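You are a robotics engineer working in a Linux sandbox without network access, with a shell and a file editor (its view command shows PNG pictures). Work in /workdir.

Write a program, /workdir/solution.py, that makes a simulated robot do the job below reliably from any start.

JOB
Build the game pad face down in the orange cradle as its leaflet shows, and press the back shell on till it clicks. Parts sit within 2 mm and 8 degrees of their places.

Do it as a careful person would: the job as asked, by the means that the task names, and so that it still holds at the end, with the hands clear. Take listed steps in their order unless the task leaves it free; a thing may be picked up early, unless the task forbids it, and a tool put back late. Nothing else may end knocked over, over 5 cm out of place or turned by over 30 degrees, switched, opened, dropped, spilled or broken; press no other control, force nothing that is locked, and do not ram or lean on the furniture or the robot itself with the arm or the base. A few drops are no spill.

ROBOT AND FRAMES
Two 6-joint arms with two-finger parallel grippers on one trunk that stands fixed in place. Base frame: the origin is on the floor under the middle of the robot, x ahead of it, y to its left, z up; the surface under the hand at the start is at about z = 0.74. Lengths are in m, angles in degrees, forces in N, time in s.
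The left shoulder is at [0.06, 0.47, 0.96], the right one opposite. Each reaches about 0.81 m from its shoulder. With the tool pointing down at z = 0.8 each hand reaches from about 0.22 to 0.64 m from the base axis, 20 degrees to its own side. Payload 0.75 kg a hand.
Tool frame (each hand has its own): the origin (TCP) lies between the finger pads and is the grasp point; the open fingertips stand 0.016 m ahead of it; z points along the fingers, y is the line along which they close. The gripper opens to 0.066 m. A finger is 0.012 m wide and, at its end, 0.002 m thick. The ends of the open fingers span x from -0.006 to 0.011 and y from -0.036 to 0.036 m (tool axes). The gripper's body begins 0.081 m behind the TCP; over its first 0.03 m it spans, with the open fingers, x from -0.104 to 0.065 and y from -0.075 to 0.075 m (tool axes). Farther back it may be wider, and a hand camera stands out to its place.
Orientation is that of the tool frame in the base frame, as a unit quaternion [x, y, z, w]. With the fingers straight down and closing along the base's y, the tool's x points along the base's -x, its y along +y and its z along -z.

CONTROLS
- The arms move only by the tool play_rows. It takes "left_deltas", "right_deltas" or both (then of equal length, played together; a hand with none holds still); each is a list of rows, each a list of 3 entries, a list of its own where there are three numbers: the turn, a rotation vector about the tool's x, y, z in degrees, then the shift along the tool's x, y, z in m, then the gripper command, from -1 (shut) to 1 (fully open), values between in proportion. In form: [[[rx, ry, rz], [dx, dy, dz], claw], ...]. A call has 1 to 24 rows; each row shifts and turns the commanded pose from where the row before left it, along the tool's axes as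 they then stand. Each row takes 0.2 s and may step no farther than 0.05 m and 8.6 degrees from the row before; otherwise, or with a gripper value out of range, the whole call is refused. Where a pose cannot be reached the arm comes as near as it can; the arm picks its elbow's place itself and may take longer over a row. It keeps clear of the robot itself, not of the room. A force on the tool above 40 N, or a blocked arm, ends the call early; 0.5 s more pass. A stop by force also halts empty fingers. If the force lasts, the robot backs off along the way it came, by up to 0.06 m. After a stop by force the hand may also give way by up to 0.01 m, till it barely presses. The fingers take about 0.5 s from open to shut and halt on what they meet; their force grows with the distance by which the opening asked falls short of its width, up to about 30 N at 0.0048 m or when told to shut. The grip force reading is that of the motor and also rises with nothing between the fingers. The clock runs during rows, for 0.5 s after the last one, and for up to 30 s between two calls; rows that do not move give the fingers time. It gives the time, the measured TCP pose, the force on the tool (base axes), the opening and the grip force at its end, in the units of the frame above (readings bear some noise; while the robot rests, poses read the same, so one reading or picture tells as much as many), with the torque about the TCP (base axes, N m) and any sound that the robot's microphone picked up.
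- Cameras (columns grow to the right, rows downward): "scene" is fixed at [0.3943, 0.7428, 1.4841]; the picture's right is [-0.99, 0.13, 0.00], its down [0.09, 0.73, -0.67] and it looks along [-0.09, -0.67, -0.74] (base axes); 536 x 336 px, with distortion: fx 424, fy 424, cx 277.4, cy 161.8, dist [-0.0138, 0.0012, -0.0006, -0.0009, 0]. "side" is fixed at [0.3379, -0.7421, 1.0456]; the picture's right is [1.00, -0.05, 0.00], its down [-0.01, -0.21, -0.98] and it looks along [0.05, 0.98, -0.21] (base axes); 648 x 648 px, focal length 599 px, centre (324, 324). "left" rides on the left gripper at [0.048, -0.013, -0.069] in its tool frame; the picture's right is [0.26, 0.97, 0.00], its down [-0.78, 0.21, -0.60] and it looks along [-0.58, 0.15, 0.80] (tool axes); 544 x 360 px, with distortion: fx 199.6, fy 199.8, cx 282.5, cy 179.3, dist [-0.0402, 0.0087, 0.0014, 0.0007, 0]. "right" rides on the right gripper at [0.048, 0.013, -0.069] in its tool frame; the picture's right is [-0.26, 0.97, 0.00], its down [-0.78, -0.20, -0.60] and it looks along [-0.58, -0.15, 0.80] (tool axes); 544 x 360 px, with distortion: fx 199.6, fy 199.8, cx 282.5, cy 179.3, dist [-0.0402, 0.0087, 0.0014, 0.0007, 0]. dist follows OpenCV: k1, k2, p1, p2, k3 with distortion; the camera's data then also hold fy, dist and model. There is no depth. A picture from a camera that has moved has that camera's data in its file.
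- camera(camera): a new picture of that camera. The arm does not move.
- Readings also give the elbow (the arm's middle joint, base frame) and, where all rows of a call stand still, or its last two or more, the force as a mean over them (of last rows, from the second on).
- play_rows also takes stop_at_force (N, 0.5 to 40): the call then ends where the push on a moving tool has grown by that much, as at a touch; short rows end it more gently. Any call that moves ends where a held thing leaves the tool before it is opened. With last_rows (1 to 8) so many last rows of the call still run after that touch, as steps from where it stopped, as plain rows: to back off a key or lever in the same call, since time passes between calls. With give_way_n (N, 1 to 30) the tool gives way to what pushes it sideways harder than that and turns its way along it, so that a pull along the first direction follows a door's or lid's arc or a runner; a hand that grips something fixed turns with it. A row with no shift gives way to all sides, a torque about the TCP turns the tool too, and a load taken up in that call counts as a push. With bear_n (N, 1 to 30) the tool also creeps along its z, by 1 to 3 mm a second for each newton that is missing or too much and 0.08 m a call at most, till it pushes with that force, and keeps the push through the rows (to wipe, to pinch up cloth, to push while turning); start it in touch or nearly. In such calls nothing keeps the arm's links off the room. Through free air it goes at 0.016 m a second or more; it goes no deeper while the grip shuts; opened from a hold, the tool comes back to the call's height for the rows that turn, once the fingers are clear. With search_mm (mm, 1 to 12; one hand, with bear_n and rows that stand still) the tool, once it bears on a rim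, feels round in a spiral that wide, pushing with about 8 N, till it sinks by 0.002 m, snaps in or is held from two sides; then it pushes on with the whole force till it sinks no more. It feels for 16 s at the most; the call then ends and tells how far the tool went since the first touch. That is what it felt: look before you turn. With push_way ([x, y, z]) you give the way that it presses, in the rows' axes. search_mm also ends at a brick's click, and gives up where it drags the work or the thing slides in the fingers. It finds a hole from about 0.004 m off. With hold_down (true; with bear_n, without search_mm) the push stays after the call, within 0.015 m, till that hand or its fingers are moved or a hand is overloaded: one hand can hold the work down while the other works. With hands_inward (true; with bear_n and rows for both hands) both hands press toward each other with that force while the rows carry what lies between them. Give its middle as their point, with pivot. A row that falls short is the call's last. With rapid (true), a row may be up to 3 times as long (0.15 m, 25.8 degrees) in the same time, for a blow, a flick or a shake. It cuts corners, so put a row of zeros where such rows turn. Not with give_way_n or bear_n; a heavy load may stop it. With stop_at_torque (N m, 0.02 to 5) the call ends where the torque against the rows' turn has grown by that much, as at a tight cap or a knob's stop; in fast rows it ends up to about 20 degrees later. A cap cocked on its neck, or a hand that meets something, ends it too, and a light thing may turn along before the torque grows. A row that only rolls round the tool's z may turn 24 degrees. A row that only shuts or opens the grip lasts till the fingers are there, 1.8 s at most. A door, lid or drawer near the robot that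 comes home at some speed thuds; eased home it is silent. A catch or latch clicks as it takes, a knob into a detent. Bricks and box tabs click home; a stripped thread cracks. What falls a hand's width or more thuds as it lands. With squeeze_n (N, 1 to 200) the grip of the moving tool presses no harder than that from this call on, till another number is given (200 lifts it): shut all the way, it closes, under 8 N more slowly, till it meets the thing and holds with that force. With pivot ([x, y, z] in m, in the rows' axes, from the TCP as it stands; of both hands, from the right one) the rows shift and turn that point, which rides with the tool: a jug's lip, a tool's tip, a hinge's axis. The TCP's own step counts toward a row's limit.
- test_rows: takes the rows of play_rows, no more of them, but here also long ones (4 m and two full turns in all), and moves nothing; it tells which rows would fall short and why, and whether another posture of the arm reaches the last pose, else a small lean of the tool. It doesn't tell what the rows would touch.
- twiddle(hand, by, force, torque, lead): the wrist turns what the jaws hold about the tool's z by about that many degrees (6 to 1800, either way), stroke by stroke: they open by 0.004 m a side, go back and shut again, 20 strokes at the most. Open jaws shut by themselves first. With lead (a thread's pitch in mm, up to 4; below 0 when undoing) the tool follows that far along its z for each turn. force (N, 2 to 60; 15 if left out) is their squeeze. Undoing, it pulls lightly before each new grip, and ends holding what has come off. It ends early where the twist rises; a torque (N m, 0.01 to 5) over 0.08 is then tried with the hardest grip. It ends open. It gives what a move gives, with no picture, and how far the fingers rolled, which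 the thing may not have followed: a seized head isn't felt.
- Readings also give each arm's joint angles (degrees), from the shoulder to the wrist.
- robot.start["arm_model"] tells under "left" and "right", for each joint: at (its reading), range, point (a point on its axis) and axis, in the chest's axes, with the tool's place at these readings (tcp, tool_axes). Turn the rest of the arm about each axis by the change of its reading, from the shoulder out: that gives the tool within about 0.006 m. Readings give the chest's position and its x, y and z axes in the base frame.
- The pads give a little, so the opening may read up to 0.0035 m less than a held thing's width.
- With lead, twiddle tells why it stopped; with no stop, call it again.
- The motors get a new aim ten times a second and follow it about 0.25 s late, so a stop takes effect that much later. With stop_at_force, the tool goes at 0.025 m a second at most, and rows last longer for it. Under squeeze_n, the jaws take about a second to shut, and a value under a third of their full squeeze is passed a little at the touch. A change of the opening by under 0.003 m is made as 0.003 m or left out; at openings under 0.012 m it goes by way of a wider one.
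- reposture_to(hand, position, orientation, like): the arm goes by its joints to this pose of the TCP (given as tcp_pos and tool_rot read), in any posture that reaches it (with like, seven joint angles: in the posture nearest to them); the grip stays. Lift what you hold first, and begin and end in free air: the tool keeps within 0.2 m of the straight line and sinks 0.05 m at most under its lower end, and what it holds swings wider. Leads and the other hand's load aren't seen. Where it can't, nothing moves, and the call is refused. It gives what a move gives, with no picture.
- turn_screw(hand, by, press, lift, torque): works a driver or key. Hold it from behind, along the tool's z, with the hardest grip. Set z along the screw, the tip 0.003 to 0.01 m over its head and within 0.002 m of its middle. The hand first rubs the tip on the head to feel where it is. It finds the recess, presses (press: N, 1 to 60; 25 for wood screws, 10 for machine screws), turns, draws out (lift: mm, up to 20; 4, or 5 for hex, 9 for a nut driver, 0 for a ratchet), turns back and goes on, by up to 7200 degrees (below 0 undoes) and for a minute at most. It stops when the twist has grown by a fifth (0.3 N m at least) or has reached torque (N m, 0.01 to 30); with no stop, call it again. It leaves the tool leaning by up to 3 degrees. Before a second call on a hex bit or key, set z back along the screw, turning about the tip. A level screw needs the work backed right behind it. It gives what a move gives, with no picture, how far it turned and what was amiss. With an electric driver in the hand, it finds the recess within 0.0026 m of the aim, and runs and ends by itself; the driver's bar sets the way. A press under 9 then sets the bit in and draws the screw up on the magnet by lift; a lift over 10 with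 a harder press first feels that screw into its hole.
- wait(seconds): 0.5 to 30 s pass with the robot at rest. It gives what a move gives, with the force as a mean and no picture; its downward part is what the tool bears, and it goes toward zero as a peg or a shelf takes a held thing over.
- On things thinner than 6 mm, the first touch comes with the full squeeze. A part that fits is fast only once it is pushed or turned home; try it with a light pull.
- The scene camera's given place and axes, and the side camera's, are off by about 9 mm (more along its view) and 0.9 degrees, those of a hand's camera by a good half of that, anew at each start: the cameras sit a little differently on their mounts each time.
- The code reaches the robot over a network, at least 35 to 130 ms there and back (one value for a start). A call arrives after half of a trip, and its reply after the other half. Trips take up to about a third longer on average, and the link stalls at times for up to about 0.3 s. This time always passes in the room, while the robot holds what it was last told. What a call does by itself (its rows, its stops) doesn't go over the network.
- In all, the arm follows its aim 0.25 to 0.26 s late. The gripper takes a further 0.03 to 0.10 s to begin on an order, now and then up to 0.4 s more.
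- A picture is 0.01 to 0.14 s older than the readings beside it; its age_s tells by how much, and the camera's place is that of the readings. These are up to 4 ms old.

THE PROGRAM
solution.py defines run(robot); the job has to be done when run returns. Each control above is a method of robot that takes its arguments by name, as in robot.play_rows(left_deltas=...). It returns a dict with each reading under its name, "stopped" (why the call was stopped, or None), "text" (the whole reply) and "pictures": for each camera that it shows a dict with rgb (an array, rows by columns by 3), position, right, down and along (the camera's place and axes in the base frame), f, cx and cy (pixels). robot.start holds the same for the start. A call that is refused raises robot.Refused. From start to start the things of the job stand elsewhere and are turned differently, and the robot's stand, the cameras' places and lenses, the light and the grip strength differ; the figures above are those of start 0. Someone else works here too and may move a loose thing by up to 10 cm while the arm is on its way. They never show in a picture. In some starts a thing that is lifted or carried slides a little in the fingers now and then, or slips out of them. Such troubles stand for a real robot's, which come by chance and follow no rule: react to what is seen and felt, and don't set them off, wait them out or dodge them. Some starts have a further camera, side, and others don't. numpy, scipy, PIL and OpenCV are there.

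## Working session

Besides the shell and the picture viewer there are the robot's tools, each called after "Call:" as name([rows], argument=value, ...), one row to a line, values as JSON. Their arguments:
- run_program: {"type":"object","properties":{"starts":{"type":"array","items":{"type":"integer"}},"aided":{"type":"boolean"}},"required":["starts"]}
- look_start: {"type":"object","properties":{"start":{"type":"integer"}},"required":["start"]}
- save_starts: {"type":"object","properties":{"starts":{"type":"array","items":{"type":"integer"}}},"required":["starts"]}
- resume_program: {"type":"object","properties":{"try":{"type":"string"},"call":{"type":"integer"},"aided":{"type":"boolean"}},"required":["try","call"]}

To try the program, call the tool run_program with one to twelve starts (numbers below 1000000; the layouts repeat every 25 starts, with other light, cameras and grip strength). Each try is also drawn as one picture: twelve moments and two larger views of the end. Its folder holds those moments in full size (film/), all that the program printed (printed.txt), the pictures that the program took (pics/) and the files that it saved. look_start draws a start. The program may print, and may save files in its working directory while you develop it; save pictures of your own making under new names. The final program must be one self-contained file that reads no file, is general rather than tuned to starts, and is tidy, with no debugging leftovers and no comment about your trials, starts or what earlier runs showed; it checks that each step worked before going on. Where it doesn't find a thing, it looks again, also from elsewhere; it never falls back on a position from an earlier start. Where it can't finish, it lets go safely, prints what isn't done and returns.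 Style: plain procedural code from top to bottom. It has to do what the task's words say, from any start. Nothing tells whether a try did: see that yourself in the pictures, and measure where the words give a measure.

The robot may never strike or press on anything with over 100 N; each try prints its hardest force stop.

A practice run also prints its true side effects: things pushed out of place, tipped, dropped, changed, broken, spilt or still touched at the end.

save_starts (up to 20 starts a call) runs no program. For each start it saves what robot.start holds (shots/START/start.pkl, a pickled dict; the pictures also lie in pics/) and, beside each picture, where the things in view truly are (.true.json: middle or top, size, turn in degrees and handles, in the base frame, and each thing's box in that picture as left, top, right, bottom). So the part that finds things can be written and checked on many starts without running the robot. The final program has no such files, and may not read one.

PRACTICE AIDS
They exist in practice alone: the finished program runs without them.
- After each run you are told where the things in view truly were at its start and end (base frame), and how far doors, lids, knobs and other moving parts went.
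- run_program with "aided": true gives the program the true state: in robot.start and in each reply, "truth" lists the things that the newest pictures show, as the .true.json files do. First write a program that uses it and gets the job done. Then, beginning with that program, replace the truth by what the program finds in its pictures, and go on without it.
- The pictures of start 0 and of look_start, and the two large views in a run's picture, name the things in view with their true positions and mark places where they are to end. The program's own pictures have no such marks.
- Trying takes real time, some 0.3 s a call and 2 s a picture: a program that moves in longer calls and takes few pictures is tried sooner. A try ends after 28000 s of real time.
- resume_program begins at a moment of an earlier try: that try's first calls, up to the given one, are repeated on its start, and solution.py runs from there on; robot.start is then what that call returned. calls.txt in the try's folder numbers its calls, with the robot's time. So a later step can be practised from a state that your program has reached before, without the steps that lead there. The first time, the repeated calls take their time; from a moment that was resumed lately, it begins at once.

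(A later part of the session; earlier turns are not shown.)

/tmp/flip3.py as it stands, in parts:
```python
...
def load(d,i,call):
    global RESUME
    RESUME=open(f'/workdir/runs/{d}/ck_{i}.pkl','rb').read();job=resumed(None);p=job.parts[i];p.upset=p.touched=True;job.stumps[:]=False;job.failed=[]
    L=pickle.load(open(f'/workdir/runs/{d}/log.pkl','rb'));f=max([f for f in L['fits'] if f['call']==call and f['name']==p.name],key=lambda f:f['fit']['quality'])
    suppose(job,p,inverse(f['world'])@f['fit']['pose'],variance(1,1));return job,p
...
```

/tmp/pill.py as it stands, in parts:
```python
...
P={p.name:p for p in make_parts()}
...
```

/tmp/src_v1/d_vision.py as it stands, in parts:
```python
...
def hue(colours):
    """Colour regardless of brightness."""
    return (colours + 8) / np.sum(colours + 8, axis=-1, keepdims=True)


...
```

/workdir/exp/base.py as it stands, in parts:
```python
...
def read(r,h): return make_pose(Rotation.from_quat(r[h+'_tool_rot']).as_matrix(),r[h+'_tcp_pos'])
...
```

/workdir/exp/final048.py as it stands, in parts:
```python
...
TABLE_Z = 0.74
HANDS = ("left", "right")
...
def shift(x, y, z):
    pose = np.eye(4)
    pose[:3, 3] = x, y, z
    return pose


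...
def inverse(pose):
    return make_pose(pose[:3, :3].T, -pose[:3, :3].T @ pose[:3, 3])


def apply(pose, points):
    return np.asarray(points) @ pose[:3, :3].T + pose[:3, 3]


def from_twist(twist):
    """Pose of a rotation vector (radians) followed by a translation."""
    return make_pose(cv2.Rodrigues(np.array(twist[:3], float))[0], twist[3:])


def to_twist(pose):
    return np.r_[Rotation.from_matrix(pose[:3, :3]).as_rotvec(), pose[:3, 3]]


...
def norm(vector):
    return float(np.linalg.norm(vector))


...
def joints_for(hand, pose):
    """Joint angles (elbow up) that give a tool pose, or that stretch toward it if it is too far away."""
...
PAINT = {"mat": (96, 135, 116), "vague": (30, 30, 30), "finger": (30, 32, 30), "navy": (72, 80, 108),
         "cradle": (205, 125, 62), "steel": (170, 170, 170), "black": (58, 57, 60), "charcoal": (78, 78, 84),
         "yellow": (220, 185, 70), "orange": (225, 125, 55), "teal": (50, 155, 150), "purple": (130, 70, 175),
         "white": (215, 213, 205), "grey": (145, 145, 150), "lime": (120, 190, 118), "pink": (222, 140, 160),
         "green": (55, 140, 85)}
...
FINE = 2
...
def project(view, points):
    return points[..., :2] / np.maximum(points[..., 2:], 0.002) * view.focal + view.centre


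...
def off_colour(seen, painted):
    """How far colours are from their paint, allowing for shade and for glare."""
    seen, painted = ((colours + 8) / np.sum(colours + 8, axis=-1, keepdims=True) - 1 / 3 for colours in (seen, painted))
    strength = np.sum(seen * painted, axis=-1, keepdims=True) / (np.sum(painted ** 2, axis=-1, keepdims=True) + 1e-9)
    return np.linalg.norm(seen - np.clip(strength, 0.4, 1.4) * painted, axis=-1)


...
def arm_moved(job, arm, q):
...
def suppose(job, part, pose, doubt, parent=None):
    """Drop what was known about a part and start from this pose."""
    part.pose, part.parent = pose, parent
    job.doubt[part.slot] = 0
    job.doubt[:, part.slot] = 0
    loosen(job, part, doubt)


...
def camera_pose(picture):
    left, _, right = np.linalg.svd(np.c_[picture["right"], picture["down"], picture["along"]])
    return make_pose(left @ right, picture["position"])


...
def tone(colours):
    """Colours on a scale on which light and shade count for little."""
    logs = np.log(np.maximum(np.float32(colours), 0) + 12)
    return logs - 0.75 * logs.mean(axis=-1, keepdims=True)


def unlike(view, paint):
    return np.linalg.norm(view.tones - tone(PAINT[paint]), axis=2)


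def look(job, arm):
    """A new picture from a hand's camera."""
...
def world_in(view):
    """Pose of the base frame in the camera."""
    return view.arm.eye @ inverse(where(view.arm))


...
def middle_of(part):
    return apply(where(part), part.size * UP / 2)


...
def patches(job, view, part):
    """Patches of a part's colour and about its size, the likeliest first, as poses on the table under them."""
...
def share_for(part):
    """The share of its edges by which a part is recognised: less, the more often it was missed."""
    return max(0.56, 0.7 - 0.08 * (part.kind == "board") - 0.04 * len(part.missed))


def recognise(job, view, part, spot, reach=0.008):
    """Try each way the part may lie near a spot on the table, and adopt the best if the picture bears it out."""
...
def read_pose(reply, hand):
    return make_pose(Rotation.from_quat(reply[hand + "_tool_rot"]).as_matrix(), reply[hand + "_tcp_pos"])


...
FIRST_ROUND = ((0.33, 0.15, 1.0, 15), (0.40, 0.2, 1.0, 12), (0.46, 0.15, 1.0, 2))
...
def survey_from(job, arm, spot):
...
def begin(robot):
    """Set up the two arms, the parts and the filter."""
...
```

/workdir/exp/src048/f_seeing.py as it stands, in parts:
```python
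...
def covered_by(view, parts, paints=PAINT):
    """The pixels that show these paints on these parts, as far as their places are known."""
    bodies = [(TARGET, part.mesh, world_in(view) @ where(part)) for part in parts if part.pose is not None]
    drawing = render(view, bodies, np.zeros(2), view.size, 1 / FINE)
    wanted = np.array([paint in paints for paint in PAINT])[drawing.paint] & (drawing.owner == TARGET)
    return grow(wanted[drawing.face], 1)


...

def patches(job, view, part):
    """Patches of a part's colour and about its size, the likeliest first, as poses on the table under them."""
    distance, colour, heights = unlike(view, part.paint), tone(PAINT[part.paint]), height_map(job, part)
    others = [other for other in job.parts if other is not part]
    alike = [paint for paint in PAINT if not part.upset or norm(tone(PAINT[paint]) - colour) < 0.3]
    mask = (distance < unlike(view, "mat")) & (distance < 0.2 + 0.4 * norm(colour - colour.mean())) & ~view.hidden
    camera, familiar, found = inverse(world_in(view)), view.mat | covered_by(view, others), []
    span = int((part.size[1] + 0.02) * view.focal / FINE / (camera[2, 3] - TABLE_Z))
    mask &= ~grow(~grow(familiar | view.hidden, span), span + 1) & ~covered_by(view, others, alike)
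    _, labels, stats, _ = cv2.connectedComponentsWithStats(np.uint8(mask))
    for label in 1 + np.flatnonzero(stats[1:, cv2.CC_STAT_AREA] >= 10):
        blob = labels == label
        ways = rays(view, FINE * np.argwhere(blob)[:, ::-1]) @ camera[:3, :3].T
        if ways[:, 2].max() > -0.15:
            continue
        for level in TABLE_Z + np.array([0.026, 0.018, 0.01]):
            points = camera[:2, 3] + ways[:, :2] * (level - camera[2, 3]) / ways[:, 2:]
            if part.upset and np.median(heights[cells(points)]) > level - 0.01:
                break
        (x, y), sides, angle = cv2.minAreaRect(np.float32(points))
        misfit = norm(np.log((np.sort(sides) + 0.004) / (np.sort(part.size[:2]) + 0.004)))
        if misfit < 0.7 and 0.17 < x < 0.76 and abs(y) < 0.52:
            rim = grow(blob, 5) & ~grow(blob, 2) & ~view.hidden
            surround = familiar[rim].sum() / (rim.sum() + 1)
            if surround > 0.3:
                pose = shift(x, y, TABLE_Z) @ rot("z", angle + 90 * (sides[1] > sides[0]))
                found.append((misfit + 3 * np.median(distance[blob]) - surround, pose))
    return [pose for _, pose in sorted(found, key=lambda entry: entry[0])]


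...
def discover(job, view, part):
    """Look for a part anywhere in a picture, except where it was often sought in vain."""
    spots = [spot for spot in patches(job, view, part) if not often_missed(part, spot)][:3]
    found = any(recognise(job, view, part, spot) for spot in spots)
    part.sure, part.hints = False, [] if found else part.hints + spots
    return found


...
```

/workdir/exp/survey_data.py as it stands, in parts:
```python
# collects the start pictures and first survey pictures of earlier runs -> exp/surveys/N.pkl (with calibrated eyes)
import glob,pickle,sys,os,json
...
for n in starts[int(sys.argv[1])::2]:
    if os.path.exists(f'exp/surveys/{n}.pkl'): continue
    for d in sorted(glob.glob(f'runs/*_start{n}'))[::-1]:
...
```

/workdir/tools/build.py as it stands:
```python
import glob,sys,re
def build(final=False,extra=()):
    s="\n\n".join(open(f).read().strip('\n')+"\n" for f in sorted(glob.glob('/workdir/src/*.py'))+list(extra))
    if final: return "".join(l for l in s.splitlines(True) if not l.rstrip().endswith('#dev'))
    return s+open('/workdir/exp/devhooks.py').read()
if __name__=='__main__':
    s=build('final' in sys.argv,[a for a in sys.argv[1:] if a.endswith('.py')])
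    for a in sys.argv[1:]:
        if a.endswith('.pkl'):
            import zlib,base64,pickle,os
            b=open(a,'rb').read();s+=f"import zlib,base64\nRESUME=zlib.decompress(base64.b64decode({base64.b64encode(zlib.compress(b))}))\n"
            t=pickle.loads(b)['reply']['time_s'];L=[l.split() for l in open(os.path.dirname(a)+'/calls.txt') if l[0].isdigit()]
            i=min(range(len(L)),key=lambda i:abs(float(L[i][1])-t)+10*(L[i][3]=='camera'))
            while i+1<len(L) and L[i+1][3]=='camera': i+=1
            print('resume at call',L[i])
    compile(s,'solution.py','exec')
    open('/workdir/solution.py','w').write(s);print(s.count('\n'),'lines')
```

View /tmp/m.png

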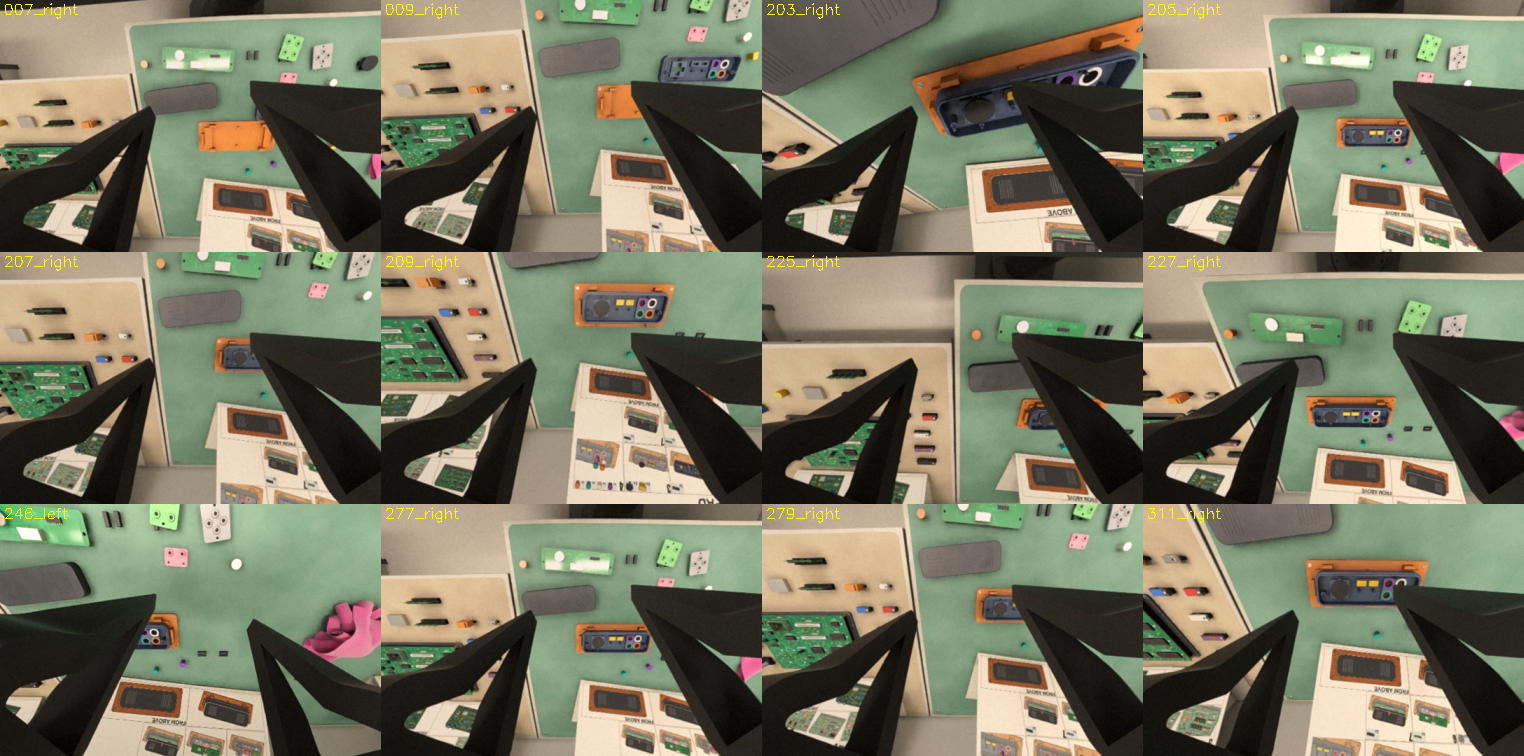

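```bash
cd /workdir && export OMP_NUM_THREADS=1 OPENBLAS_NUM_THREADS=1 && (python exp/survey_data.py 0 & python exp/survey_data.py 1; wait); cat > exp/dbg702.py <<'E'
import glob,pickle,sys,os,json
sys.path.insert(0,'tools')
import build
exec(build.build(True))
np.set_printoptions(precision=3,suppress=True,linewidth=170)
n=702;d='runs/048_start702'
NOW=pickle.load(open(f'exp/surveys/{n}.pkl','rb'))
S=[pickle.load(open(f'shots/{k}/start.pkl','rb')) for k in range(30)]
MOUNT={h:from_twist(np.mean([to_twist(inverse(read_pose(s,h))@camera_pose(s['pictures'][h])) for s in S],axis=0)) for h in HANDS}
def calibrate_camera(arm,picture): arm.eye,arm.eye_quality,arm.gains=NOW['eyes'][arm.hand]
def travel(job,arm,goal):
    h,q,NOW['pic']=NOW['pics'].pop(0);arm_moved(job,arm,q);return True
robot=SimpleNamespace(start={**NOW['start'],'pictures':dict(left=0,right=0)},camera=lambda camera:{'pictures':{camera:NOW['pic']}})
job=begin(robot)
for arm,spot in product(job.arms[::-1],FIRST_ROUND): survey_from(job,arm,spot)
for p in job.parts: print(p.name,None if p.pose is None else middle_of(p))
print([a.gains for a in job.arms],PAINT)
part=[p for p in job.parts if p.name=='orange button'][0]
part.pose=None
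for name in '007_right 009_right 205_right 207_right 225_right 227_right'.split():
    f=f'{d}/pics/{name}.png';p=json.load(open(f[:-4]+'.json'));p['rgb']=cv2.imread(f)[...,::-1].copy()
    arm=job.arms[1];NOW['pic']=p;arm_moved(job,arm,joints_for('right',camera_pose(p)@inverse(MOUNT['right'])))
    view=look(job,arm)
    px=(project(view,apply(world_in(view),[(0.283,-0.276,0.754)]))[0]/FINE).round().astype(int)
    w=np.s_[px[1]-12:px[1]+13,px[0]-12:px[0]+13]
    dist=unlike(view,part.paint);i=np.unravel_index(dist[w].argmin(),dist[w].shape)
    colour=tone(PAINT[part.paint])
    print(name,px,'dist',dist[w][i],'mat',unlike(view,'mat')[w][i],'limit',0.2+0.4*norm(colour-colour.mean()),view.image[::FINE,::FINE][w][i],[s[:2,3] for s in patches(job,view,part)])
    r=recognise(job,view,part,shift(0.283,-0.276,TABLE_Z));print('  recognise',r);part.pose=None
E
python exp/dbg702.py
```

```text
cradle [ 0.459 -0.064  0.749]
front shell [0.387 0.06  0.752]
first menu key [0.363 0.17  0.747]
second menu key [0.492 0.183 0.747]
direction key [0.29  0.2   0.747]
orange button None
teal button [ 0.568 -0.027  0.747]
white button [ 0.28  -0.277  0.747]
purple button [0.544 0.042 0.747]
menu contact pad [0.32  0.042 0.743]
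direction contact pad [0.275 0.101 0.75 ]
button contact pad [0.258 0.032 0.75 ]
circuit board [ 0.274 -0.161  0.752]
back shell [ 0.359 -0.203  0.748]
[array([0.724, 0.834, 0.894], dtype=float32), array([0.737, 0.856, 0.916], dtype=float32)] {'mat': (96, 135, 116), 'vague': (30, 30, 30), 'finger': (30, 32, 30), 'navy': (72, 80, 108), 'cradle': (205, 125, 62), 'steel': (170, 170, 170), 'black': (58, 57, 60), 'charcoal': (78, 78, 84), 'yellow': (220, 185, 70), 'orange': (225, 125, 55), 'teal': (50, 155, 150), 'purple': (130, 70, 175), 'white': (215, 213, 205), 'grey': (145, 145, 150), 'lime': (120, 190, 118), 'pink': (222, 140, 160), 'green': (55, 140, 85)}
007_right [205  92] dist 0.6845394 mat 0.39183566 limit 0.5583759307861329 [80.869 72.822 50.049] []
  recognise True
009_right [224  20] dist 0.5287625 mat 0.5794791 limit 0.5583759307861329 [86.328 65.322 39.103] []
  recognise True
205_right [199  84] dist 0.6635299 mat 0.406878 limit 0.5583759307861329 [83.252 72.203 48.354] []
  recognise True
207_right [227  14] dist 0.5234444 mat 0.51650923 limit 0.5583759307861329 [174.562 138.231  97.165] []
  recognise True
225_right [305 120] dist 0.3172006 mat 0.708989 limit 0.5583759307861329 [170.21  117.274  68.184] []
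  recognise False
227_right [119 117] dist 0.296129 mat 0.7250388 limit 0.5583759307861329 [181.457 127.589  70.787] []
  recognise True
```

```bash
cd /workdir && cat src/d_vision.py
```

```text
# ---------------------------------------------------------------- drawing the model as a camera would see it

FINE = 2
FINGERS = -2
MAT = -1


def make_view(picture):
    """The picture without lens distortion, at FINE times its size."""
    rows, columns = picture["rgb"].shape[:2]
    lens = np.array([[picture["f"], 0, picture["cx"]], [0, picture.get("fy", picture["f"]), picture["cy"]], [0, 0, 1]])
    focal, centre = picture["f"] * FINE, np.array([picture["cx"], picture["cy"]]) * FINE
    ideal = np.array([[focal, 0, centre[0]], [0, focal, centre[1]], [0, 0, 1]])
    maps = cv2.initUndistortRectifyMap(lens, np.array(picture.get("dist", np.zeros(5)), float), None, ideal,
                                       (columns * FINE, rows * FINE), cv2.CV_32FC1)
    image = cv2.remap(picture["rgb"].astype(np.float32), *maps, cv2.INTER_CUBIC, borderMode=cv2.BORDER_REPLICATE)
    return SimpleNamespace(image=image, focal=focal, centre=centre, size=np.array(image.shape[1::-1]))


def project(view, points):
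    return points[..., :2] / np.maximum(points[..., 2:], 0.002) * view.focal + view.centre


def rays(view, pixels):
    return np.concatenate([(pixels - view.centre) / view.focal, np.ones(np.shape(pixels)[:-1] + (1,))], axis=-1)


def counted(first, counts):
    """Which run each entry belongs to, and its value, for runs first, first + 1, ... of these lengths."""
    run = np.repeat(np.arange(len(counts)), counts)
    return run, np.arange(len(run)) + np.repeat(first - np.cumsum(counts) + counts, counts)


def render(view, bodies, corner, size, zoom=1.0):
    """Rasterise (owner, mesh, pose in the camera) bodies: the face and 1 / depth at each pixel of a window."""
    width, height = int(size[0] * zoom), int(size[1] * zoom)
    lens = SimpleNamespace(focal=view.focal * zoom, centre=(view.centre - corner + 0.5) * zoom - 0.5)
    nearest = np.zeros(width * height, np.int64)
    owners, paints, normals = [[MAT]], [[0]], [np.zeros((1, 3))]
    for owner, mesh, pose in bodies:
        normal = mesh.normal @ pose[:3, :3].T
        offset = np.sum(normal * apply(pose, mesh.middle), axis=1)
        facing = offset[mesh.face] < -1e-6
        a, b, face = apply(pose, mesh.start[facing]), apply(pose, mesh.end[facing]), mesh.face[facing]
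        cut = (a[:, 2] < 0.002) != (b[:, 2] < 0.002)
        knee = a[cut] + (b[cut] - a[cut]) * (0.002 - a[cut, 2:]) / (b[cut, 2:] - a[cut, 2:])
        a, b = project(lens, np.vstack([a[~cut], a[cut], knee])), project(lens, np.vstack([b[~cut], knee, b[cut]]))
        face = np.r_[face[~cut], face[cut], face[cut]]
        ends = np.clip(np.ceil(np.sort(np.c_[a[:, 1], b[:, 1]])), 0, height).astype(int)
        edge, row = counted(ends[:, 0], ends[:, 1] - ends[:, 0])
        x = a[edge, 0] + (row - a[edge, 1]) * (b - a)[edge, 0] / (b - a)[edge, 1]
        order = np.lexsort((x, row, face[edge]))
        x = np.clip(np.ceil(x[order]), 0, width).astype(int).reshape(-1, 2)
        row, face = row[order[::2]], face[edge[order[::2]]]
        plane = normal[face] / offset[face, None] * 1e7
        near = np.sum(plane * rays(lens, np.c_[x[:, 0], row]), axis=1).astype(np.int64) << 16
        slope = (plane[:, 0] / lens.focal).astype(np.int64) << 16
        span, step = counted(0, x[:, 1] - x[:, 0])
        np.maximum.at(nearest, (row * width + x[:, 0])[span] + step,
                      (near + face + sum(map(len, owners)))[span] + slope[span] * step)
        owners.append([owner] * len(normal))
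        paints.append(mesh.paint)
        normals.append(normal * mesh.light)
    nearest = nearest.reshape(height, width)
    return SimpleNamespace(face=(nearest & 0xFFFF).astype(np.int32), near=(nearest >> 16).astype(np.float32) / 1e7,
                           owner=np.concatenate(owners), paint=np.concatenate(paints), normal=np.vstack(normals))


def shade(drawing, up):
    """Expected colour of each face under light from above."""
    level = np.where(drawing.owner == MAT, 1.0, drawing.normal @ up)
    return (np.array(list(PAINT.values()))[drawing.paint] * (0.6 + 0.4 * level[:, None])).astype(np.float32)


def sums_by(index, values, count):
    return np.stack([np.bincount(index, values[:, c], count) for c in range(values.shape[1])], axis=1)


def adapt_colours(drawing, colour, image, inner):
    """Face colours as the picture shows them at the inner pixels; thin faces follow others of their paint."""
    face = drawing.face[inner]
    seen, area = sums_by(face, image[inner], len(colour)), np.bincount(face, minlength=len(colour))[:, None]
    expected = colour * area
    gain = (seen.sum() + 1) / (expected.sum() + 1)
    paint_gain = ((sums_by(drawing.paint, seen, len(PAINT)) + 500 * gain)
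                  / (sums_by(drawing.paint, expected, len(PAINT)) + 500))
    return ((seen + 6 * colour * paint_gain[drawing.paint]) / (area + 6)).astype(np.float32)


def grow(mask, pixels):
    return cv2.dilate(mask.astype(np.uint8), np.ones((2 * pixels + 1,) * 2, np.uint8)) > 0


def slopes(image):
    return cv2.Sobel(image, cv2.CV_32F, 1, 0, scale=1 / 8), cv2.Sobel(image, cv2.CV_32F, 0, 1, scale=1 / 8)


def window_for(view, bodies, owner, margin):
    """Corner and size of the part of the picture round a body, or None if it is out of view."""
    points = np.vstack([apply(pose, mesh.start) for who, mesh, pose in bodies if who == owner])
    pixels = project(view, points)
    low = np.maximum(pixels.min(axis=0) - margin, 0).astype(int) // 4 * 4
    high = np.minimum(pixels.max(axis=0) + margin, view.size).astype(int) // 4 * 4
    return (low, high - low) if points[:, 2].max() > 0.02 and np.all(high - low >= 16) else None


def cut_out(view, corner, size):
    return view.image[corner[1]:corner[1] + size[1], corner[0]:corner[0] + size[0]]


# ---------------------------------------------------------------- matching the drawing to the picture

CLOSE_SEARCH = ((10, True), (5, True))
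WIDE_SEARCH = ((16, False), (8, True), (5, True))
PLAIN_EDGE = np.exp(-np.arange(-5, 6) ** 2 / 6).astype(np.float32)


def edge_field(image):
    """Colour gradients, saturated so that faint and strong edges count nearly alike."""
    field = np.dstack(slopes(cv2.GaussianBlur(image, (0, 0), 0.9)))
    return field / np.sqrt(np.sum(field ** 2, axis=2, keepdims=True) + 36)


def best_shift(view, bodies, owner, up, reach):
    """Slide the first body, level, over the picture by up to reach pixels: the best score and its pose there."""
    window, pose = window_for(view, bodies, owner, 8), bodies[0][2]
    if window is None:
        return 0.0, pose
    corner, size = window
    step = 4 if size.prod() > 60000 else 2
    reach = int(np.ceil(reach / step))
    drawing = render(view, bodies, corner, size, 2 / step)
    who = drawing.owner[drawing.face[::2, ::2]]
    drawn = edge_field(cv2.resize(shade(drawing, up)[drawing.face], None, fx=0.5, fy=0.5, interpolation=cv2.INTER_AREA))
    drawn *= (grow(who == owner, 1) & ~(grow(who == FINGERS, 2) & (owner != FINGERS)))[..., None]
    around = size + 2 * reach * step
    seen = cv2.getRectSubPix(view.image, tuple(map(int, around)), tuple(map(float, corner + (size - 1) / 2)))
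    seen = edge_field(cv2.resize(seen, tuple(map(int, around // step)), interpolation=cv2.INTER_AREA))
    score = sum(cv2.matchTemplate(seen[..., c:c + 3].copy(), drawn[..., c:c + 3].copy(), cv2.TM_CCORR) for c in (0, 3))
    pixels = (np.array(np.unravel_index(score.argmax(), score.shape))[::-1] - reach) * step
    edge = (who == owner) & (np.sum(drawn ** 2, axis=2) > 0.3)
    if not edge.any():
        return 0.0, pose
    middle = rays(view, corner + step * np.argwhere(edge).mean(axis=0)[::-1]) / drawing.near[::2, ::2][edge].mean()
    ray = rays(view, project(view, middle) + pixels)
    return float(score.max() / (np.sum(drawn ** 2) + 5)), shift(*ray * (up @ middle) / (up @ ray) - middle) @ pose


def profiles(image, pixels, normals, half):
    """Colour slopes across edges, averaged a little along them."""
    across = np.arange(-half - 1, half + 2)[None, :, None] * normals[:, None]
    total = 0
    for side in (-2, 0, 2):
        places = (pixels[:, None] + across + side * normals[:, None, ::-1] * (1, -1)).astype(np.float32)
        total = total + cv2.remap(image, places, None, cv2.INTER_LINEAR, borderMode=cv2.BORDER_REPLICATE)
    return (total[:, 2:] - total[:, :-2]) / 6


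def match_edges(view, bodies, owner, up, reach, adapt):
    """Points on the body's drawn edges, and how well the picture fits at each offset across them."""
    window = window_for(view, bodies, owner, 14)
    if window is None:
        return None
    corner, size = window
    drawing = render(view, bodies, corner, size)
    colour = shade(drawing, up)
    sharp = colour[drawing.face]
    jump = np.zeros(drawing.face.shape, bool)
    jump[:, 1:] |= cv2.transform(cv2.absdiff(sharp[:, 1:], sharp[:, :-1]), np.ones((1, 3))) > 18
    jump[1:] |= cv2.transform(cv2.absdiff(sharp[1:], sharp[:-1]), np.ones((1, 3))) > 18
    who = drawing.owner[drawing.face]
    vague = drawing.paint[drawing.face] == list(PAINT).index("vague")
    usable = jump & grow(who == owner, 1) & ~grow(vague | (who == FINGERS) & (owner != FINGERS), 6)
    row, column = np.nonzero(usable[8:-8, 8:-8])
    keep = np.unique(row // 3 * size[0] + column // 3, return_index=True)[1]
    keep = keep[np.linspace(0, len(keep) - 1, min(len(keep), 1200)).astype(int)]
    row, column = row[keep] + 8, column[keep] + 8
    beside = np.array([(0, 0), (0, -1), (-1, 0)])
    side = beside[drawing.near[row[:, None] + beside[:, 0], column[:, None] + beside[:, 1]].argmax(axis=1)]
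    row, column = row + side[:, 0], column + side[:, 1]
    own = who[row, column] == owner
    row, column = row[own], column[own]
    if len(row) < 12:
        return None
    inner = ~grow(jump, 2)
    adapted = adapt_colours(drawing, colour, cut_out(view, corner, size), inner)
    faces = drawing.face[inner & (who == owner)]
    tint = np.median(off_colour(adapted[faces], colour[faces])) if len(faces) else 0.0
    colour = adapted if adapt else colour
    if size.prod() < 50000:
        drawn = cv2.resize(colour[render(view, bodies, corner, size, 2).face], None, fx=0.5, fy=0.5,
                           interpolation=cv2.INTER_AREA)
    else:
        drawn = colour[drawing.face]
    dx, dy = slopes(cv2.GaussianBlur(sharp, (0, 0), 1.5))
    patch = np.mgrid[-2:3, -2:3].reshape(2, 1, -1)
    dx, dy = (d[row[:, None] + patch[0], column[:, None] + patch[1]] for d in (dx, dy))
    angle = 0.5 * np.arctan2(2 * np.sum(dx * dy, axis=(1, 2)), np.sum(dx * dx - dy * dy, axis=(1, 2)))
    normals, pixels = np.c_[np.cos(angle), np.sin(angle)], np.c_[column, row].astype(float)
    taper = np.hanning(13)[1:-1].astype(np.float32)
    model = profiles(cv2.GaussianBlur(drawn, (0, 0), 1.4), pixels, normals, 5)
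    seen = profiles(view.image, pixels + corner, normals, 5 + reach)
    seen = np.lib.stride_tricks.sliding_window_view(seen, len(taper), axis=1)
    shared = np.einsum("nsck,nkc->ns", seen, model * taper[:, None])
    seen_power = np.einsum("nsck,nsck,k->ns", seen, seen, taper)
    model_power = np.einsum("nkc,nkc,k->n", model, model, taper)[:, None]
    fit = shared / np.sqrt((seen_power + 0.08 * model_power + 15) * (model_power + 15))
    if adapt:
        step = np.einsum("nsck,k->nsc", seen, PLAIN_EDGE * taper) / np.sqrt(PLAIN_EDGE ** 2 @ taper)
        single = np.sum(np.einsum("nkc,k->nc", model, PLAIN_EDGE * taper) ** 2, axis=1)[:, None] + 15
        single = single > 0.85 * model_power * (PLAIN_EDGE ** 2 @ taper)
        fit = np.maximum(fit, 0.75 * single * np.linalg.norm(step, axis=2) / np.sqrt(seen_power + 20))
    points = rays(view, pixels + corner) / drawing.near[row, column, None]
    return SimpleNamespace(points=points, pixels=pixels + corner, normals=normals, fit=fit, tint=float(tint))


def off_colour(seen, painted):
    """How far colours are from their paint, allowing for shade and for glare."""
    seen, painted = ((colours + 8) / np.sum(colours + 8, axis=-1, keepdims=True) - 1 / 3 for colours in (seen, painted))
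    strength = np.sum(seen * painted, axis=-1, keepdims=True) / (np.sum(painted ** 2, axis=-1, keepdims=True) + 1e-9)
    return np.linalg.norm(seen - np.clip(strength, 0.4, 1.4) * painted, axis=-1)


def edge_offsets(edges, expected, spread):
    """For each edge point the best fitting offset near the expected one, and how well it fits."""
    reach = edges.fit.shape[1] // 2
    before, fit, after = edges.fit[:, :-2], edges.fit[:, 1:-1], edges.fit[:, 2:]
    offsets = np.arange(1 - reach, reach) + 0.5 * (after - before) / np.maximum(2 * fit - before - after, 1e-6)
    merit = np.where((fit >= before) & (fit > after), fit, 0) / (1 + ((offsets - expected[:, None]) / spread) ** 2 / 4)
    best = np.arange(len(fit)), merit.argmax(axis=1)
    return np.where(merit[best] > 0, offsets[best], 0), np.where(merit[best] > 0, fit[best], 0)


def edge_motion(view, edges, pose, local):
    """How far edge points have moved across their edges at this pose, and how that changes with the pose."""
    points = apply(pose, local)
    moved = np.sum((project(view, points) - edges.pixels) * edges.normals, axis=1)
    along = np.c_[edges.normals, -np.sum(edges.normals * points[:, :2], axis=1) / points[:, 2]]
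    along = (along * view.focal / points[:, 2:]) @ pose[:3, :3]
    return moved, np.c_[np.cross(local, along), along]


def fit_pose(view, bodies, owner, up, pose, prior, doubt, passes):
    """Refine a body's pose in the camera from the picture's edges, given a prior pose and its covariance."""
    stiffness, drawn_at = np.linalg.inv(doubt), next(p for who, _, p in bodies if who == owner)
    for reach, adapt in passes:
        moved = [(who, mesh, pose @ inverse(drawn_at) @ p if who == owner else p) for who, mesh, p in bodies]
        edges = match_edges(view, moved, owner, up, reach, adapt)
        if edges is None:
            return None
        local = apply(inverse(pose), edges.points)
        noise = 0.6 ** 2 * (1 + len(local) / 100)
        for spread in np.geomspace(reach / 2, 0.7, 8):
            expected, jacobian = edge_motion(view, edges, pose, local)
            offsets, fit = edge_offsets(edges, expected, spread)
            error = offsets - expected
            weight = np.clip(fit * 2 - 0.8, 0, 1) ** 2 / (1 + (error / spread / 1.5) ** 2) ** 2
            information = jacobian.T @ (jacobian * weight[:, None]) / noise
            pull = jacobian.T @ (weight * error) / noise
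            step = np.linalg.solve(information + stiffness, pull - stiffness @ to_twist(inverse(prior) @ pose))
            pose = pose @ from_twist(step)
    good = (fit > 0.55) & (np.abs(error) < 1.5)
    telling = (jacobian[:, 2:5] / (np.abs(local[:, :2]).max(), 1, 1) * edges.points[:, 2:] / view.focal) ** 2
    return SimpleNamespace(pose=pose, information=information, pull=pull - information @ step, share=good.mean(),
                           count=int(good.sum()), tint=edges.tint, quality=float(weight.mean()),
                           support=(good @ telling + 1) / (telling.sum(axis=0) + 1))
```

```bash
cd /workdir && export OMP_NUM_THREADS=1 OPENBLAS_NUM_THREADS=1 && python - <<'E'
p='src/f_seeing.py';s=open(p).read()
s=s.replace('''def patches(job, view, part):
''','''def coloured_like(view, part, *rivals):
    """The pixels that have a part's colour, rather than the mat's or one of these paints."""
    colour, limits = tone(PAINT[part.paint]), [unlike(view, paint) for paint in ("mat",) + rivals]
    limit = np.min(limits, axis=0, initial=0.2 + 0.4 * norm(colour - colour.mean()))
    return (unlike(view, part.paint) < limit) & ~view.hidden


def drop_mistaken(job, view, part):
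    """From afar and in glare, the part whose turn has come may have been taken for a later one. Forget that one."""
    for other in job.parts:
        if part.tries and not other.tries and other.kind == part.kind:
            shown = covered_by(view, [other])
            if np.sum(shown & coloured_like(view, part, other.paint)) > 0.25 * np.sum(shown):
                suppose(job, other, None, 0)


def patches(job, view, part):
''')
s=s.replace('''    mask = (distance < unlike(view, "mat")) & (distance < 0.2 + 0.4 * norm(colour - colour.mean())) & ~view.hidden
''','''    mask = coloured_like(view, part) & ~covered_by(view, others, alike)
''')
s=s.replace('''span), span + 1) & ~covered_by(view, others, alike)
''','''span), span + 1)
''')
s=s.replace('''often sought in vain."""
''','''often sought in vain."""
    drop_mistaken(job, view, part)
''')
open(p,'w').write(s)
s=open('exp/dbg702.py').read()
s=s[:s.index("    px=(project")]+'''    white=job.parts[7];keep=globals().setdefault('keep',white.pose);white.pose=keep;part.pose=None;part.tries=1
    shown=covered_by(view,[white])
    print(name,np.sum(shown & coloured_like(view, part, white.paint))/shown.sum(),discover(job,view,part),white.pose is None)
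'''
open('exp/dbg702.py','w').write(s)
E
python exp/dbg702.py | tail -6
cat > exp/mistake_test.py <<'E'
# for every survey picture: share of each claimed part's pixels that look like each other part of its kind
import glob,pickle,sys,os,json
sys.path.insert(0,'tools')
import build
exec(build.build(True))
NOW={};OUT=[]
def calibrate_camera(arm,picture): arm.eye,arm.eye_quality,arm.gains=NOW['eyes'][arm.hand]
def travel(job,arm,goal):
    h,q,NOW['pic']=NOW['pics'].pop(0);arm_moved(job,arm,q);return True
def note_mat(job,view):
    for i,other in enumerate(job.parts):
        if other.pose is None: continue
        shown=covered_by(view,[other])
        if shown.sum()==0: continue
        for part in job.parts[:i+1]:
            if part.kind==other.kind and part.name!='second menu key':
                OUT.append((n,6-len(NOW['pics']),part.name,other.name,np.sum(shown&coloured_like(view,part,*[other.paint]*(part is not other)))/shown.sum(),shown.sum(),np.sum(shown&~view.hidden)/shown.sum()))
starts=sorted(int(os.path.basename(f)[:-4]) for f in glob.glob('exp/surveys/*.pkl'))
for n in starts[::-1][int(sys.argv[1])::2]:
    NOW.update(pickle.load(open(f'exp/surveys/{n}.pkl','rb')))
    robot=SimpleNamespace(start={**NOW['start'],'pictures':dict(left=0,right=0)},camera=lambda camera:{'pictures':{camera:NOW['pic']}})
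    job=begin(robot)
    for arm,spot in product(job.arms[::-1],FIRST_ROUND): survey_from(job,arm,spot)
    pickle.dump(OUT,open(f'/tmp/mis_{sys.argv[1]}.pkl','wb'))
E
(timeout 520 python exp/mistake_test.py 0 & timeout 520 python exp/mistake_test.py 1; wait)
```

```text
007_right 0.0 False False
009_right 0.0044444444444444444 False False
205_right 0.0 False False
207_right 0.004347826086956522 False False
225_right 0.40641711229946526 True True
227_right 0.4429530201342282 True True
```

```bash
cd /workdir && python - <<'E'
import pickle,numpy as np,collections
O=pickle.load(open('/tmp/mis_0.pkl','rb'))+pickle.load(open('/tmp/mis_1.pkl','rb'))
print(len({o[0] for o in O}))
D=collections.defaultdict(list)
for o in O:
    if o[2]!=o[3] or o[6]>.95: D[o[2],o[3]].append(o)
for k,v in D.items():
    a=np.array([o[4] for o in v])
    if k[0]==k[1]: print('own',k[0],len(a),np.percentile(a,(1,10,50)).round(2))
    elif a.max()>0.15: print(k,len(a),(a>.25).sum(),np.percentile(a,(50,99)).round(2),[(o[0],o[1],round(o[4],2),int(o[5])) for o in sorted(v,key=lambda o:-o[4])[:3]])
E
```

```text
165
('first menu key', 'orange button') 754 336 [0.23 0.57] [(701, 1, np.float64(0.62), 177), (426, 1, np.float64(0.61), 189), (601, 1, np.float64(0.61), 181)]
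('direction key', 'orange button') 754 4 [0.   0.14] [(302, 4, np.float64(0.4), 42), (432, 4, np.float64(0.4), 10), (422, 6, np.float64(0.37), 27)]
own orange button 493 [0.   0.09 0.51]
('first menu key', 'white button') 812 0 [0.   0.02] [(123, 6, np.float64(0.2), 177), (423, 6, np.float64(0.19), 180), (623, 6, np.float64(0.19), 170)]
('direction key', 'white button') 812 15 [0.   0.31] [(117, 4, np.float64(0.56), 73), (501, 4, np.float64(0.49), 120), (201, 4, np.float64(0.47), 15)]
('orange button', 'white button') 812 1 [0.   0.02] [(702, 4, np.float64(0.32), 79), (123, 6, np.float64(0.19), 177), (623, 6, np.float64(0.19), 170)]
own white button 554 [0.08 0.37 0.49]
('first menu key', 'purple button') 831 0 [0.  0.1] [(301, 1, np.float64(0.21), 97), (1, 1, np.float64(0.2), 100), (701, 1, np.float64(0.19), 100)]
('direction key', 'purple button') 831 7 [0.05 0.22] [(612, 5, np.float64(0.42), 45), (100, 5, np.float64(0.35), 65), (600, 5, np.float64(0.34), 85)]
('orange button', 'purple button') 831 0 [0.  0.1] [(1, 1, np.float64(0.23), 100), (301, 1, np.float64(0.2), 97), (701, 1, np.float64(0.19), 100)]
own purple button 518 [0.04 0.32 0.4 ]
own menu contact pad 557 [0.15 0.7  0.81]
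own button contact pad 581 [0.   0.73 0.82]
own circuit board 344 [0.07 0.31 0.67]
own front shell 540 [0.18 0.53 0.74]
own back shell 622 [0.39 0.81 0.91]
own cradle 280 [0.88 0.89 0.92]
own first menu key 533 [0.04 0.4  0.53]
own direction key 463 [0.38 0.56 0.7 ]
own teal button 504 [0.   0.43 0.52]
own direction contact pad 570 [0.33 0.76 0.84]
```

```bash
cd /workdir && export OMP_NUM_THREADS=1 OPENBLAS_NUM_THREADS=1 && python - <<'E'
p='src/f_seeing.py';s=open(p).read()
old=s[s.index("def coloured_like"):s.index("def patches")]
new='''def coloured_like(view, part):
    """The pixels that have about a part's colour."""
    colour = tone(PAINT[part.paint])
    limit = np.minimum(unlike(view, "mat"), 0.2 + 0.4 * norm(colour - colour.mean()))
    return (unlike(view, part.paint) < limit) & ~view.hidden


def rather_shows(view, other, part):
    """Whether what was taken for another part has rather this one's hue."""
    shown = covered_by(view, [other])
    colours = view.image[::FINE, ::FINE][shown & coloured_like(view, part)]
    own, others = (off_colour(colours, np.array(PAINT[thing.paint])) for thing in (part, other))
    return np.sum(own < others) > 0.25 * np.sum(shown) + 10


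'''
s=s.replace(old,new)
s=s.replace('''    """Look for a part anywhere in a picture, except where it was often sought in vain."""
    drop_mistaken(job, view, part)
''','''    """Look for a part anywhere in a picture. From afar and in glare, it may have been taken for a later one."""
    for other in job.parts:
        if part.tries and not other.tries and other.kind == part.kind and rather_shows(view, other, part):
            suppose(job, other, None, 0)
''')
open(p,'w').write(s)
s=open('exp/dbg702.py').read()
s=s.replace("np.sum(shown & coloured_like(view, part, white.paint))/shown.sum()","rather_shows(view,white,part)")
open('exp/dbg702.py','w').write(s)
s=open('exp/mistake_test.py').read()
a=s.index("                OUT.append");b=s.index("starts=sorted")
s=s[:a]+'''                colours=view.image[::FINE,::FINE][shown&coloured_like(view,part)]
                for rival in ([other.paint] if part is not other else {p.paint for p in job.parts[i+1:] if p.kind==part.kind}-{part.paint}):
                    k=np.sum(off_colour(colours,np.array(PAINT[part.paint]))<off_colour(colours,np.array(PAINT[rival])))
                    OUT.append((n,6-len(NOW['pics']),part.name,other.name,float((k-10)/shown.sum()),shown.sum(),np.sum(shown&~view.hidden)/shown.sum(),rival,middle_of(other)))
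'''+s[b:]
open('exp/mistake_test.py','w').write(s)
E
python exp/dbg702.py | tail -6
(timeout 500 python exp/mistake_test.py 0 & timeout 500 python exp/mistake_test.py 1; wait)
```

```text
007_right False False False
009_right False False False
205_right False False False
207_right False False False
225_right True True True
227_right True True True
```

```bash
cd /workdir && python - <<'E'
import pickle,numpy as np,collections
O=pickle.load(open('/tmp/mis_0.pkl','rb'))+pickle.load(open('/tmp/mis_1.pkl','rb'))
print(len({o[0] for o in O}))
D=collections.defaultdict(list);P=collections.defaultdict(dict)
for o in O:
    if o[2]!=o[3] or o[6]>.95 and o[5]>100: D[o[2],o[3],o[7]].append(o)
    P[o[0]%25,o[3]][o[0]]=o[8]
for k,v in D.items():
    a=np.array([o[4] for o in v])
    if k[0]==k[1]: print('own',k[0],'vs',k[2],len(a),(a>.25).mean().round(2),np.percentile(a,(10,50)).round(2))
    elif a.max()>0.2: print(k[:2],len(a),(a>.25).sum(),np.percentile(a,(50,99)).round(2),[(o[0],o[1],round(o[4],2),int(o[5])) for o in sorted(v,key=lambda o:-o[4])[:3]])
for k,v in P.items():
    if 'menu key' in k[1]: continue
    m=np.median(list(v.values()),axis=0)
    for n,p in v.items():
        if np.linalg.norm(p-m)>0.025: print('odd',n,k[1],p.round(3),m.round(3))
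E
```

```text
165
('first menu key', 'orange button') 754 16 [-0.05  0.32] [(143, 2, 0.43, 261), (408, 6, 0.38, 259), (708, 6, 0.37, 255)]
own orange button vs white 388 0.84 [0.03 0.44]
own orange button vs purple 388 0.84 [0.03 0.44]
own orange button vs teal 388 0.84 [0.03 0.44]
own white button vs purple 483 0.95 [0.29 0.43]
own menu contact pad vs grey 528 0.98 [0.62 0.78]
own menu contact pad vs lime 528 0.99 [0.7 0.8]
own first menu key vs orange 272 0.93 [0.28 0.48]
own first menu key vs black 272 0.96 [0.33 0.49]
own first menu key vs white 272 0.96 [0.33 0.49]
own first menu key vs purple 272 0.96 [0.33 0.49]
own first menu key vs teal 272 0.96 [0.33 0.49]
own direction key vs orange 462 1.0 [0.51 0.67]
own direction key vs white 462 0.95 [0.32 0.51]
own direction key vs purple 462 1.0 [0.51 0.67]
own direction key vs teal 462 0.99 [0.42 0.58]
own teal button vs white 392 0.94 [0.33 0.44]
own teal button vs purple 392 0.94 [0.33 0.44]
own direction contact pad vs lime 556 1.0 [0.73 0.8 ]
odd 702 white button [ 0.28  -0.277  0.747] [0.327 0.137 0.747]
odd 415 white button [ 0.324 -0.104  0.747] [ 0.662 -0.178  0.747]
odd 613 white button [ 0.261 -0.129  0.747] [0.479 0.225 0.747]
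odd 7 white button [ 0.334 -0.018  0.747] [ 0.308 -0.393  0.747]
odd 403 orange button [ 0.521 -0.053  0.747] [0.273 0.043 0.747]
odd 122 direction key [ 0.266 -0.094  0.747] [0.461 0.055 0.747]
odd 145 white button [0.321 0.009 0.747] [0.59  0.143 0.747]
```

```bash
cd /workdir && export OMP_NUM_THREADS=1 OPENBLAS_NUM_THREADS=1 && sed -i 's/if part.tries and not other.tries and other.kind == part.kind and rather_shows/if part.tries and not other.tries and other.size[0] < 2 * part.size[0] and rather_shows/' src/f_seeing.py && python exp/dbg702.py | tail -2 && sed -n '/^def make_parts/,$p' src/c_models.py && grep -n "^[0-9]" runs/048_start710/calls.txt | awk '{print $1,$2,$4}' | grep -c camera; ls runs/048_start710/pics/*.png | wc -l; ls runs/048_start710/pics/*.png | tail -1
```

```text
225_right True True True
227_right True True True
def make_parts():
    """The cradle, then the parts in the order of the leaflet."""
    across = [(x, 0, 9, turn, 58) for turn in (0, 180) for x in (0, -20, 20, -38, 38)]
    pins = (0, 19), (0, -19)
    sides = [(0, y, 1, 90, 38) for y in (0, -6, 6, -10, 10)] + [(x, 0, 1, 0, 46) for x in (0, -8, 8)]
    menu_key = key_faces("yellow", box(11.4, 5.2), box(15, 9.4), 11.4, 13.8)
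    return [
        make_part("cradle", "cradle", cradle_faces(), 2, (0, 0, 0), []),
        make_part("front shell", "shell", front_shell_faces(["steel"] * 4), 1, (0, 0, 11), across),
        *[make_part(name, "key", menu_key, 2, (x, -11, -2.5), [(0, 0, 12.6, 0, 9.4), (0, 0, 12.6, 90, 15)],
                    gate=11.4, inside=8.4) for name, x in (("first menu key", -9.5), ("second menu key", 9.5))],
        make_part("direction key", "key", key_faces("black", cross(25.3, 8.3), circle(30, corners=32), 12.4, 14.6),
                  4, (45, 0, -3.5), [(0, 0, 13.5, turn, 30) for turn in range(0, 90, 15)]),
        *[make_part(colour + " button", "key", button_faces(colour), 24, (0, 0, -3.3), [(0, 0, 13.4, 0, 15)])
          for colour in BUTTON_COLOURS],
        make_part("menu contact pad", "pad", pad_faces("pink", 36, 26, ((12, 8), (-12, 8)), ((9.5, -6), (-9.5, -6))),
                  1, (0, -5, 11.5), [(0, y, 1, turn, 36) for y in (6.5, 3, 0, -4) for turn in (90, 270)]
                  + [(x, 0, 1, turn, 26) for x in (0, -7, 7) for turn in (0, 180)]),
        make_part("direction contact pad", "pad", pad_faces("grey", 38, 46, pins, circle(2, corners=4) * (10, 9.5)),
                  2, (45, 0, 11.5), sides),
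        make_part("button contact pad", "pad", pad_faces("lime", 38, 46, pins, box(20, 20)), 2, (-45, 0, 11.5), sides),
        make_part("circuit board", "board", board_faces(), 1, (0, 0, 16.1),
                  [(0, 11, 7, turn, 27.8 if turn % 180 else 13.8) for turn in range(0, 360, 90)]),
        make_part("back shell", "lid", back_shell_faces(), 2, (0, 0, 14), across[:5]),
    ]

185
189
runs/048_start710/pics/690_left.png
```

View /workdir/runs/048_start710/film.png

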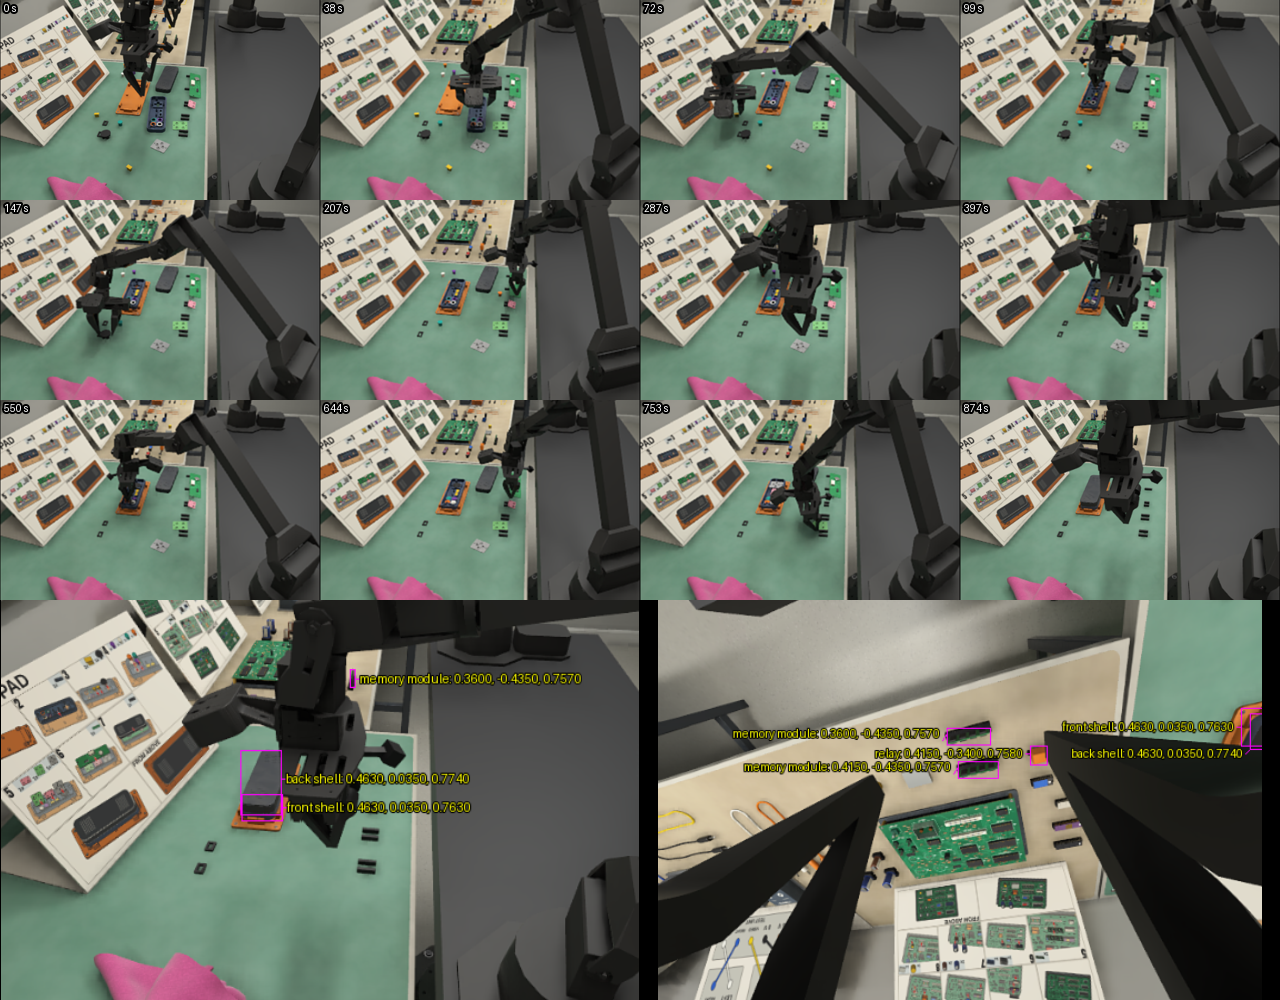

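```bash
cd /workdir && python tools/build.py final && cp solution.py exp/final049.py && awk 'length>120' solution.py | wc -l; cd runs/048_start710 && awk '$4=="camera" && $2>290 && $2<560 {printf "%s(%d) ",$1,$2}' calls.txt; echo; ls pics/*.png | sed -n '60,130p' | xargs -n1 basename | tr '\n' ' '
```

```text
2120 lines
0
212(292) 219(307) 222(310) 224(312) 228(316) 230(319) 232(320) 241(330) 244(338) 247(342) 249(343) 255(349) 257(352) 259(354) 269(364) 271(367) 273(370) 275(373) 277(375) 279(378) 281(381) 283(385) 285(389) 287(393) 291(405) 293(407) 295(409) 303(416) 305(422) 307(423) 319(437) 321(440) 323(443) 325(445) 327(449) 329(453) 331(457) 334(464) 336(467) 341(473) 343(477) 346(481) 348(483) 353(490) 355(493) 357(495) 359(499) 361(503) 363(507) 366(515) 368(517) 370(519) 375(525) 377(528) 380(538) 382(544) 389(549) 391(552) 397(559) 
238_right.png 244_right.png 246_right.png 254_left.png 257_left.png 259_left.png 263_left.png 265_left.png 268_left.png 277_left.png 281_right.png 284_right.png 286_right.png 292_right.png 294_right.png 296_right.png 307_right.png 309_right.png 311_right.png 313_right.png 316_right.png 318_right.png 320_right.png 322_right.png 324_right.png 326_right.png 331_left.png 333_left.png 335_left.png 343_left.png 346_left.png 348_left.png 360_left.png 362_left.png 364_left.png 367_left.png 369_left.png 371_left.png 373_left.png 376_left.png 378_left.png 384_left.png 386_left.png 389_left.png 391_left.png 396_left.png 398_left.png 401_left.png 403_left.png 405_left.png 407_left.png 410_left.png 412_left.png 414_left.png 420_left.png 422_left.png 425_left.png 427_left.png 435_left.png 437_left.png 443_left.png 446_left.png 448_left.png 452_left.png 454_left.png 456_left.png 466_left.png 468_left.png 470_left.png 472_left.png 474_left.png 
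```

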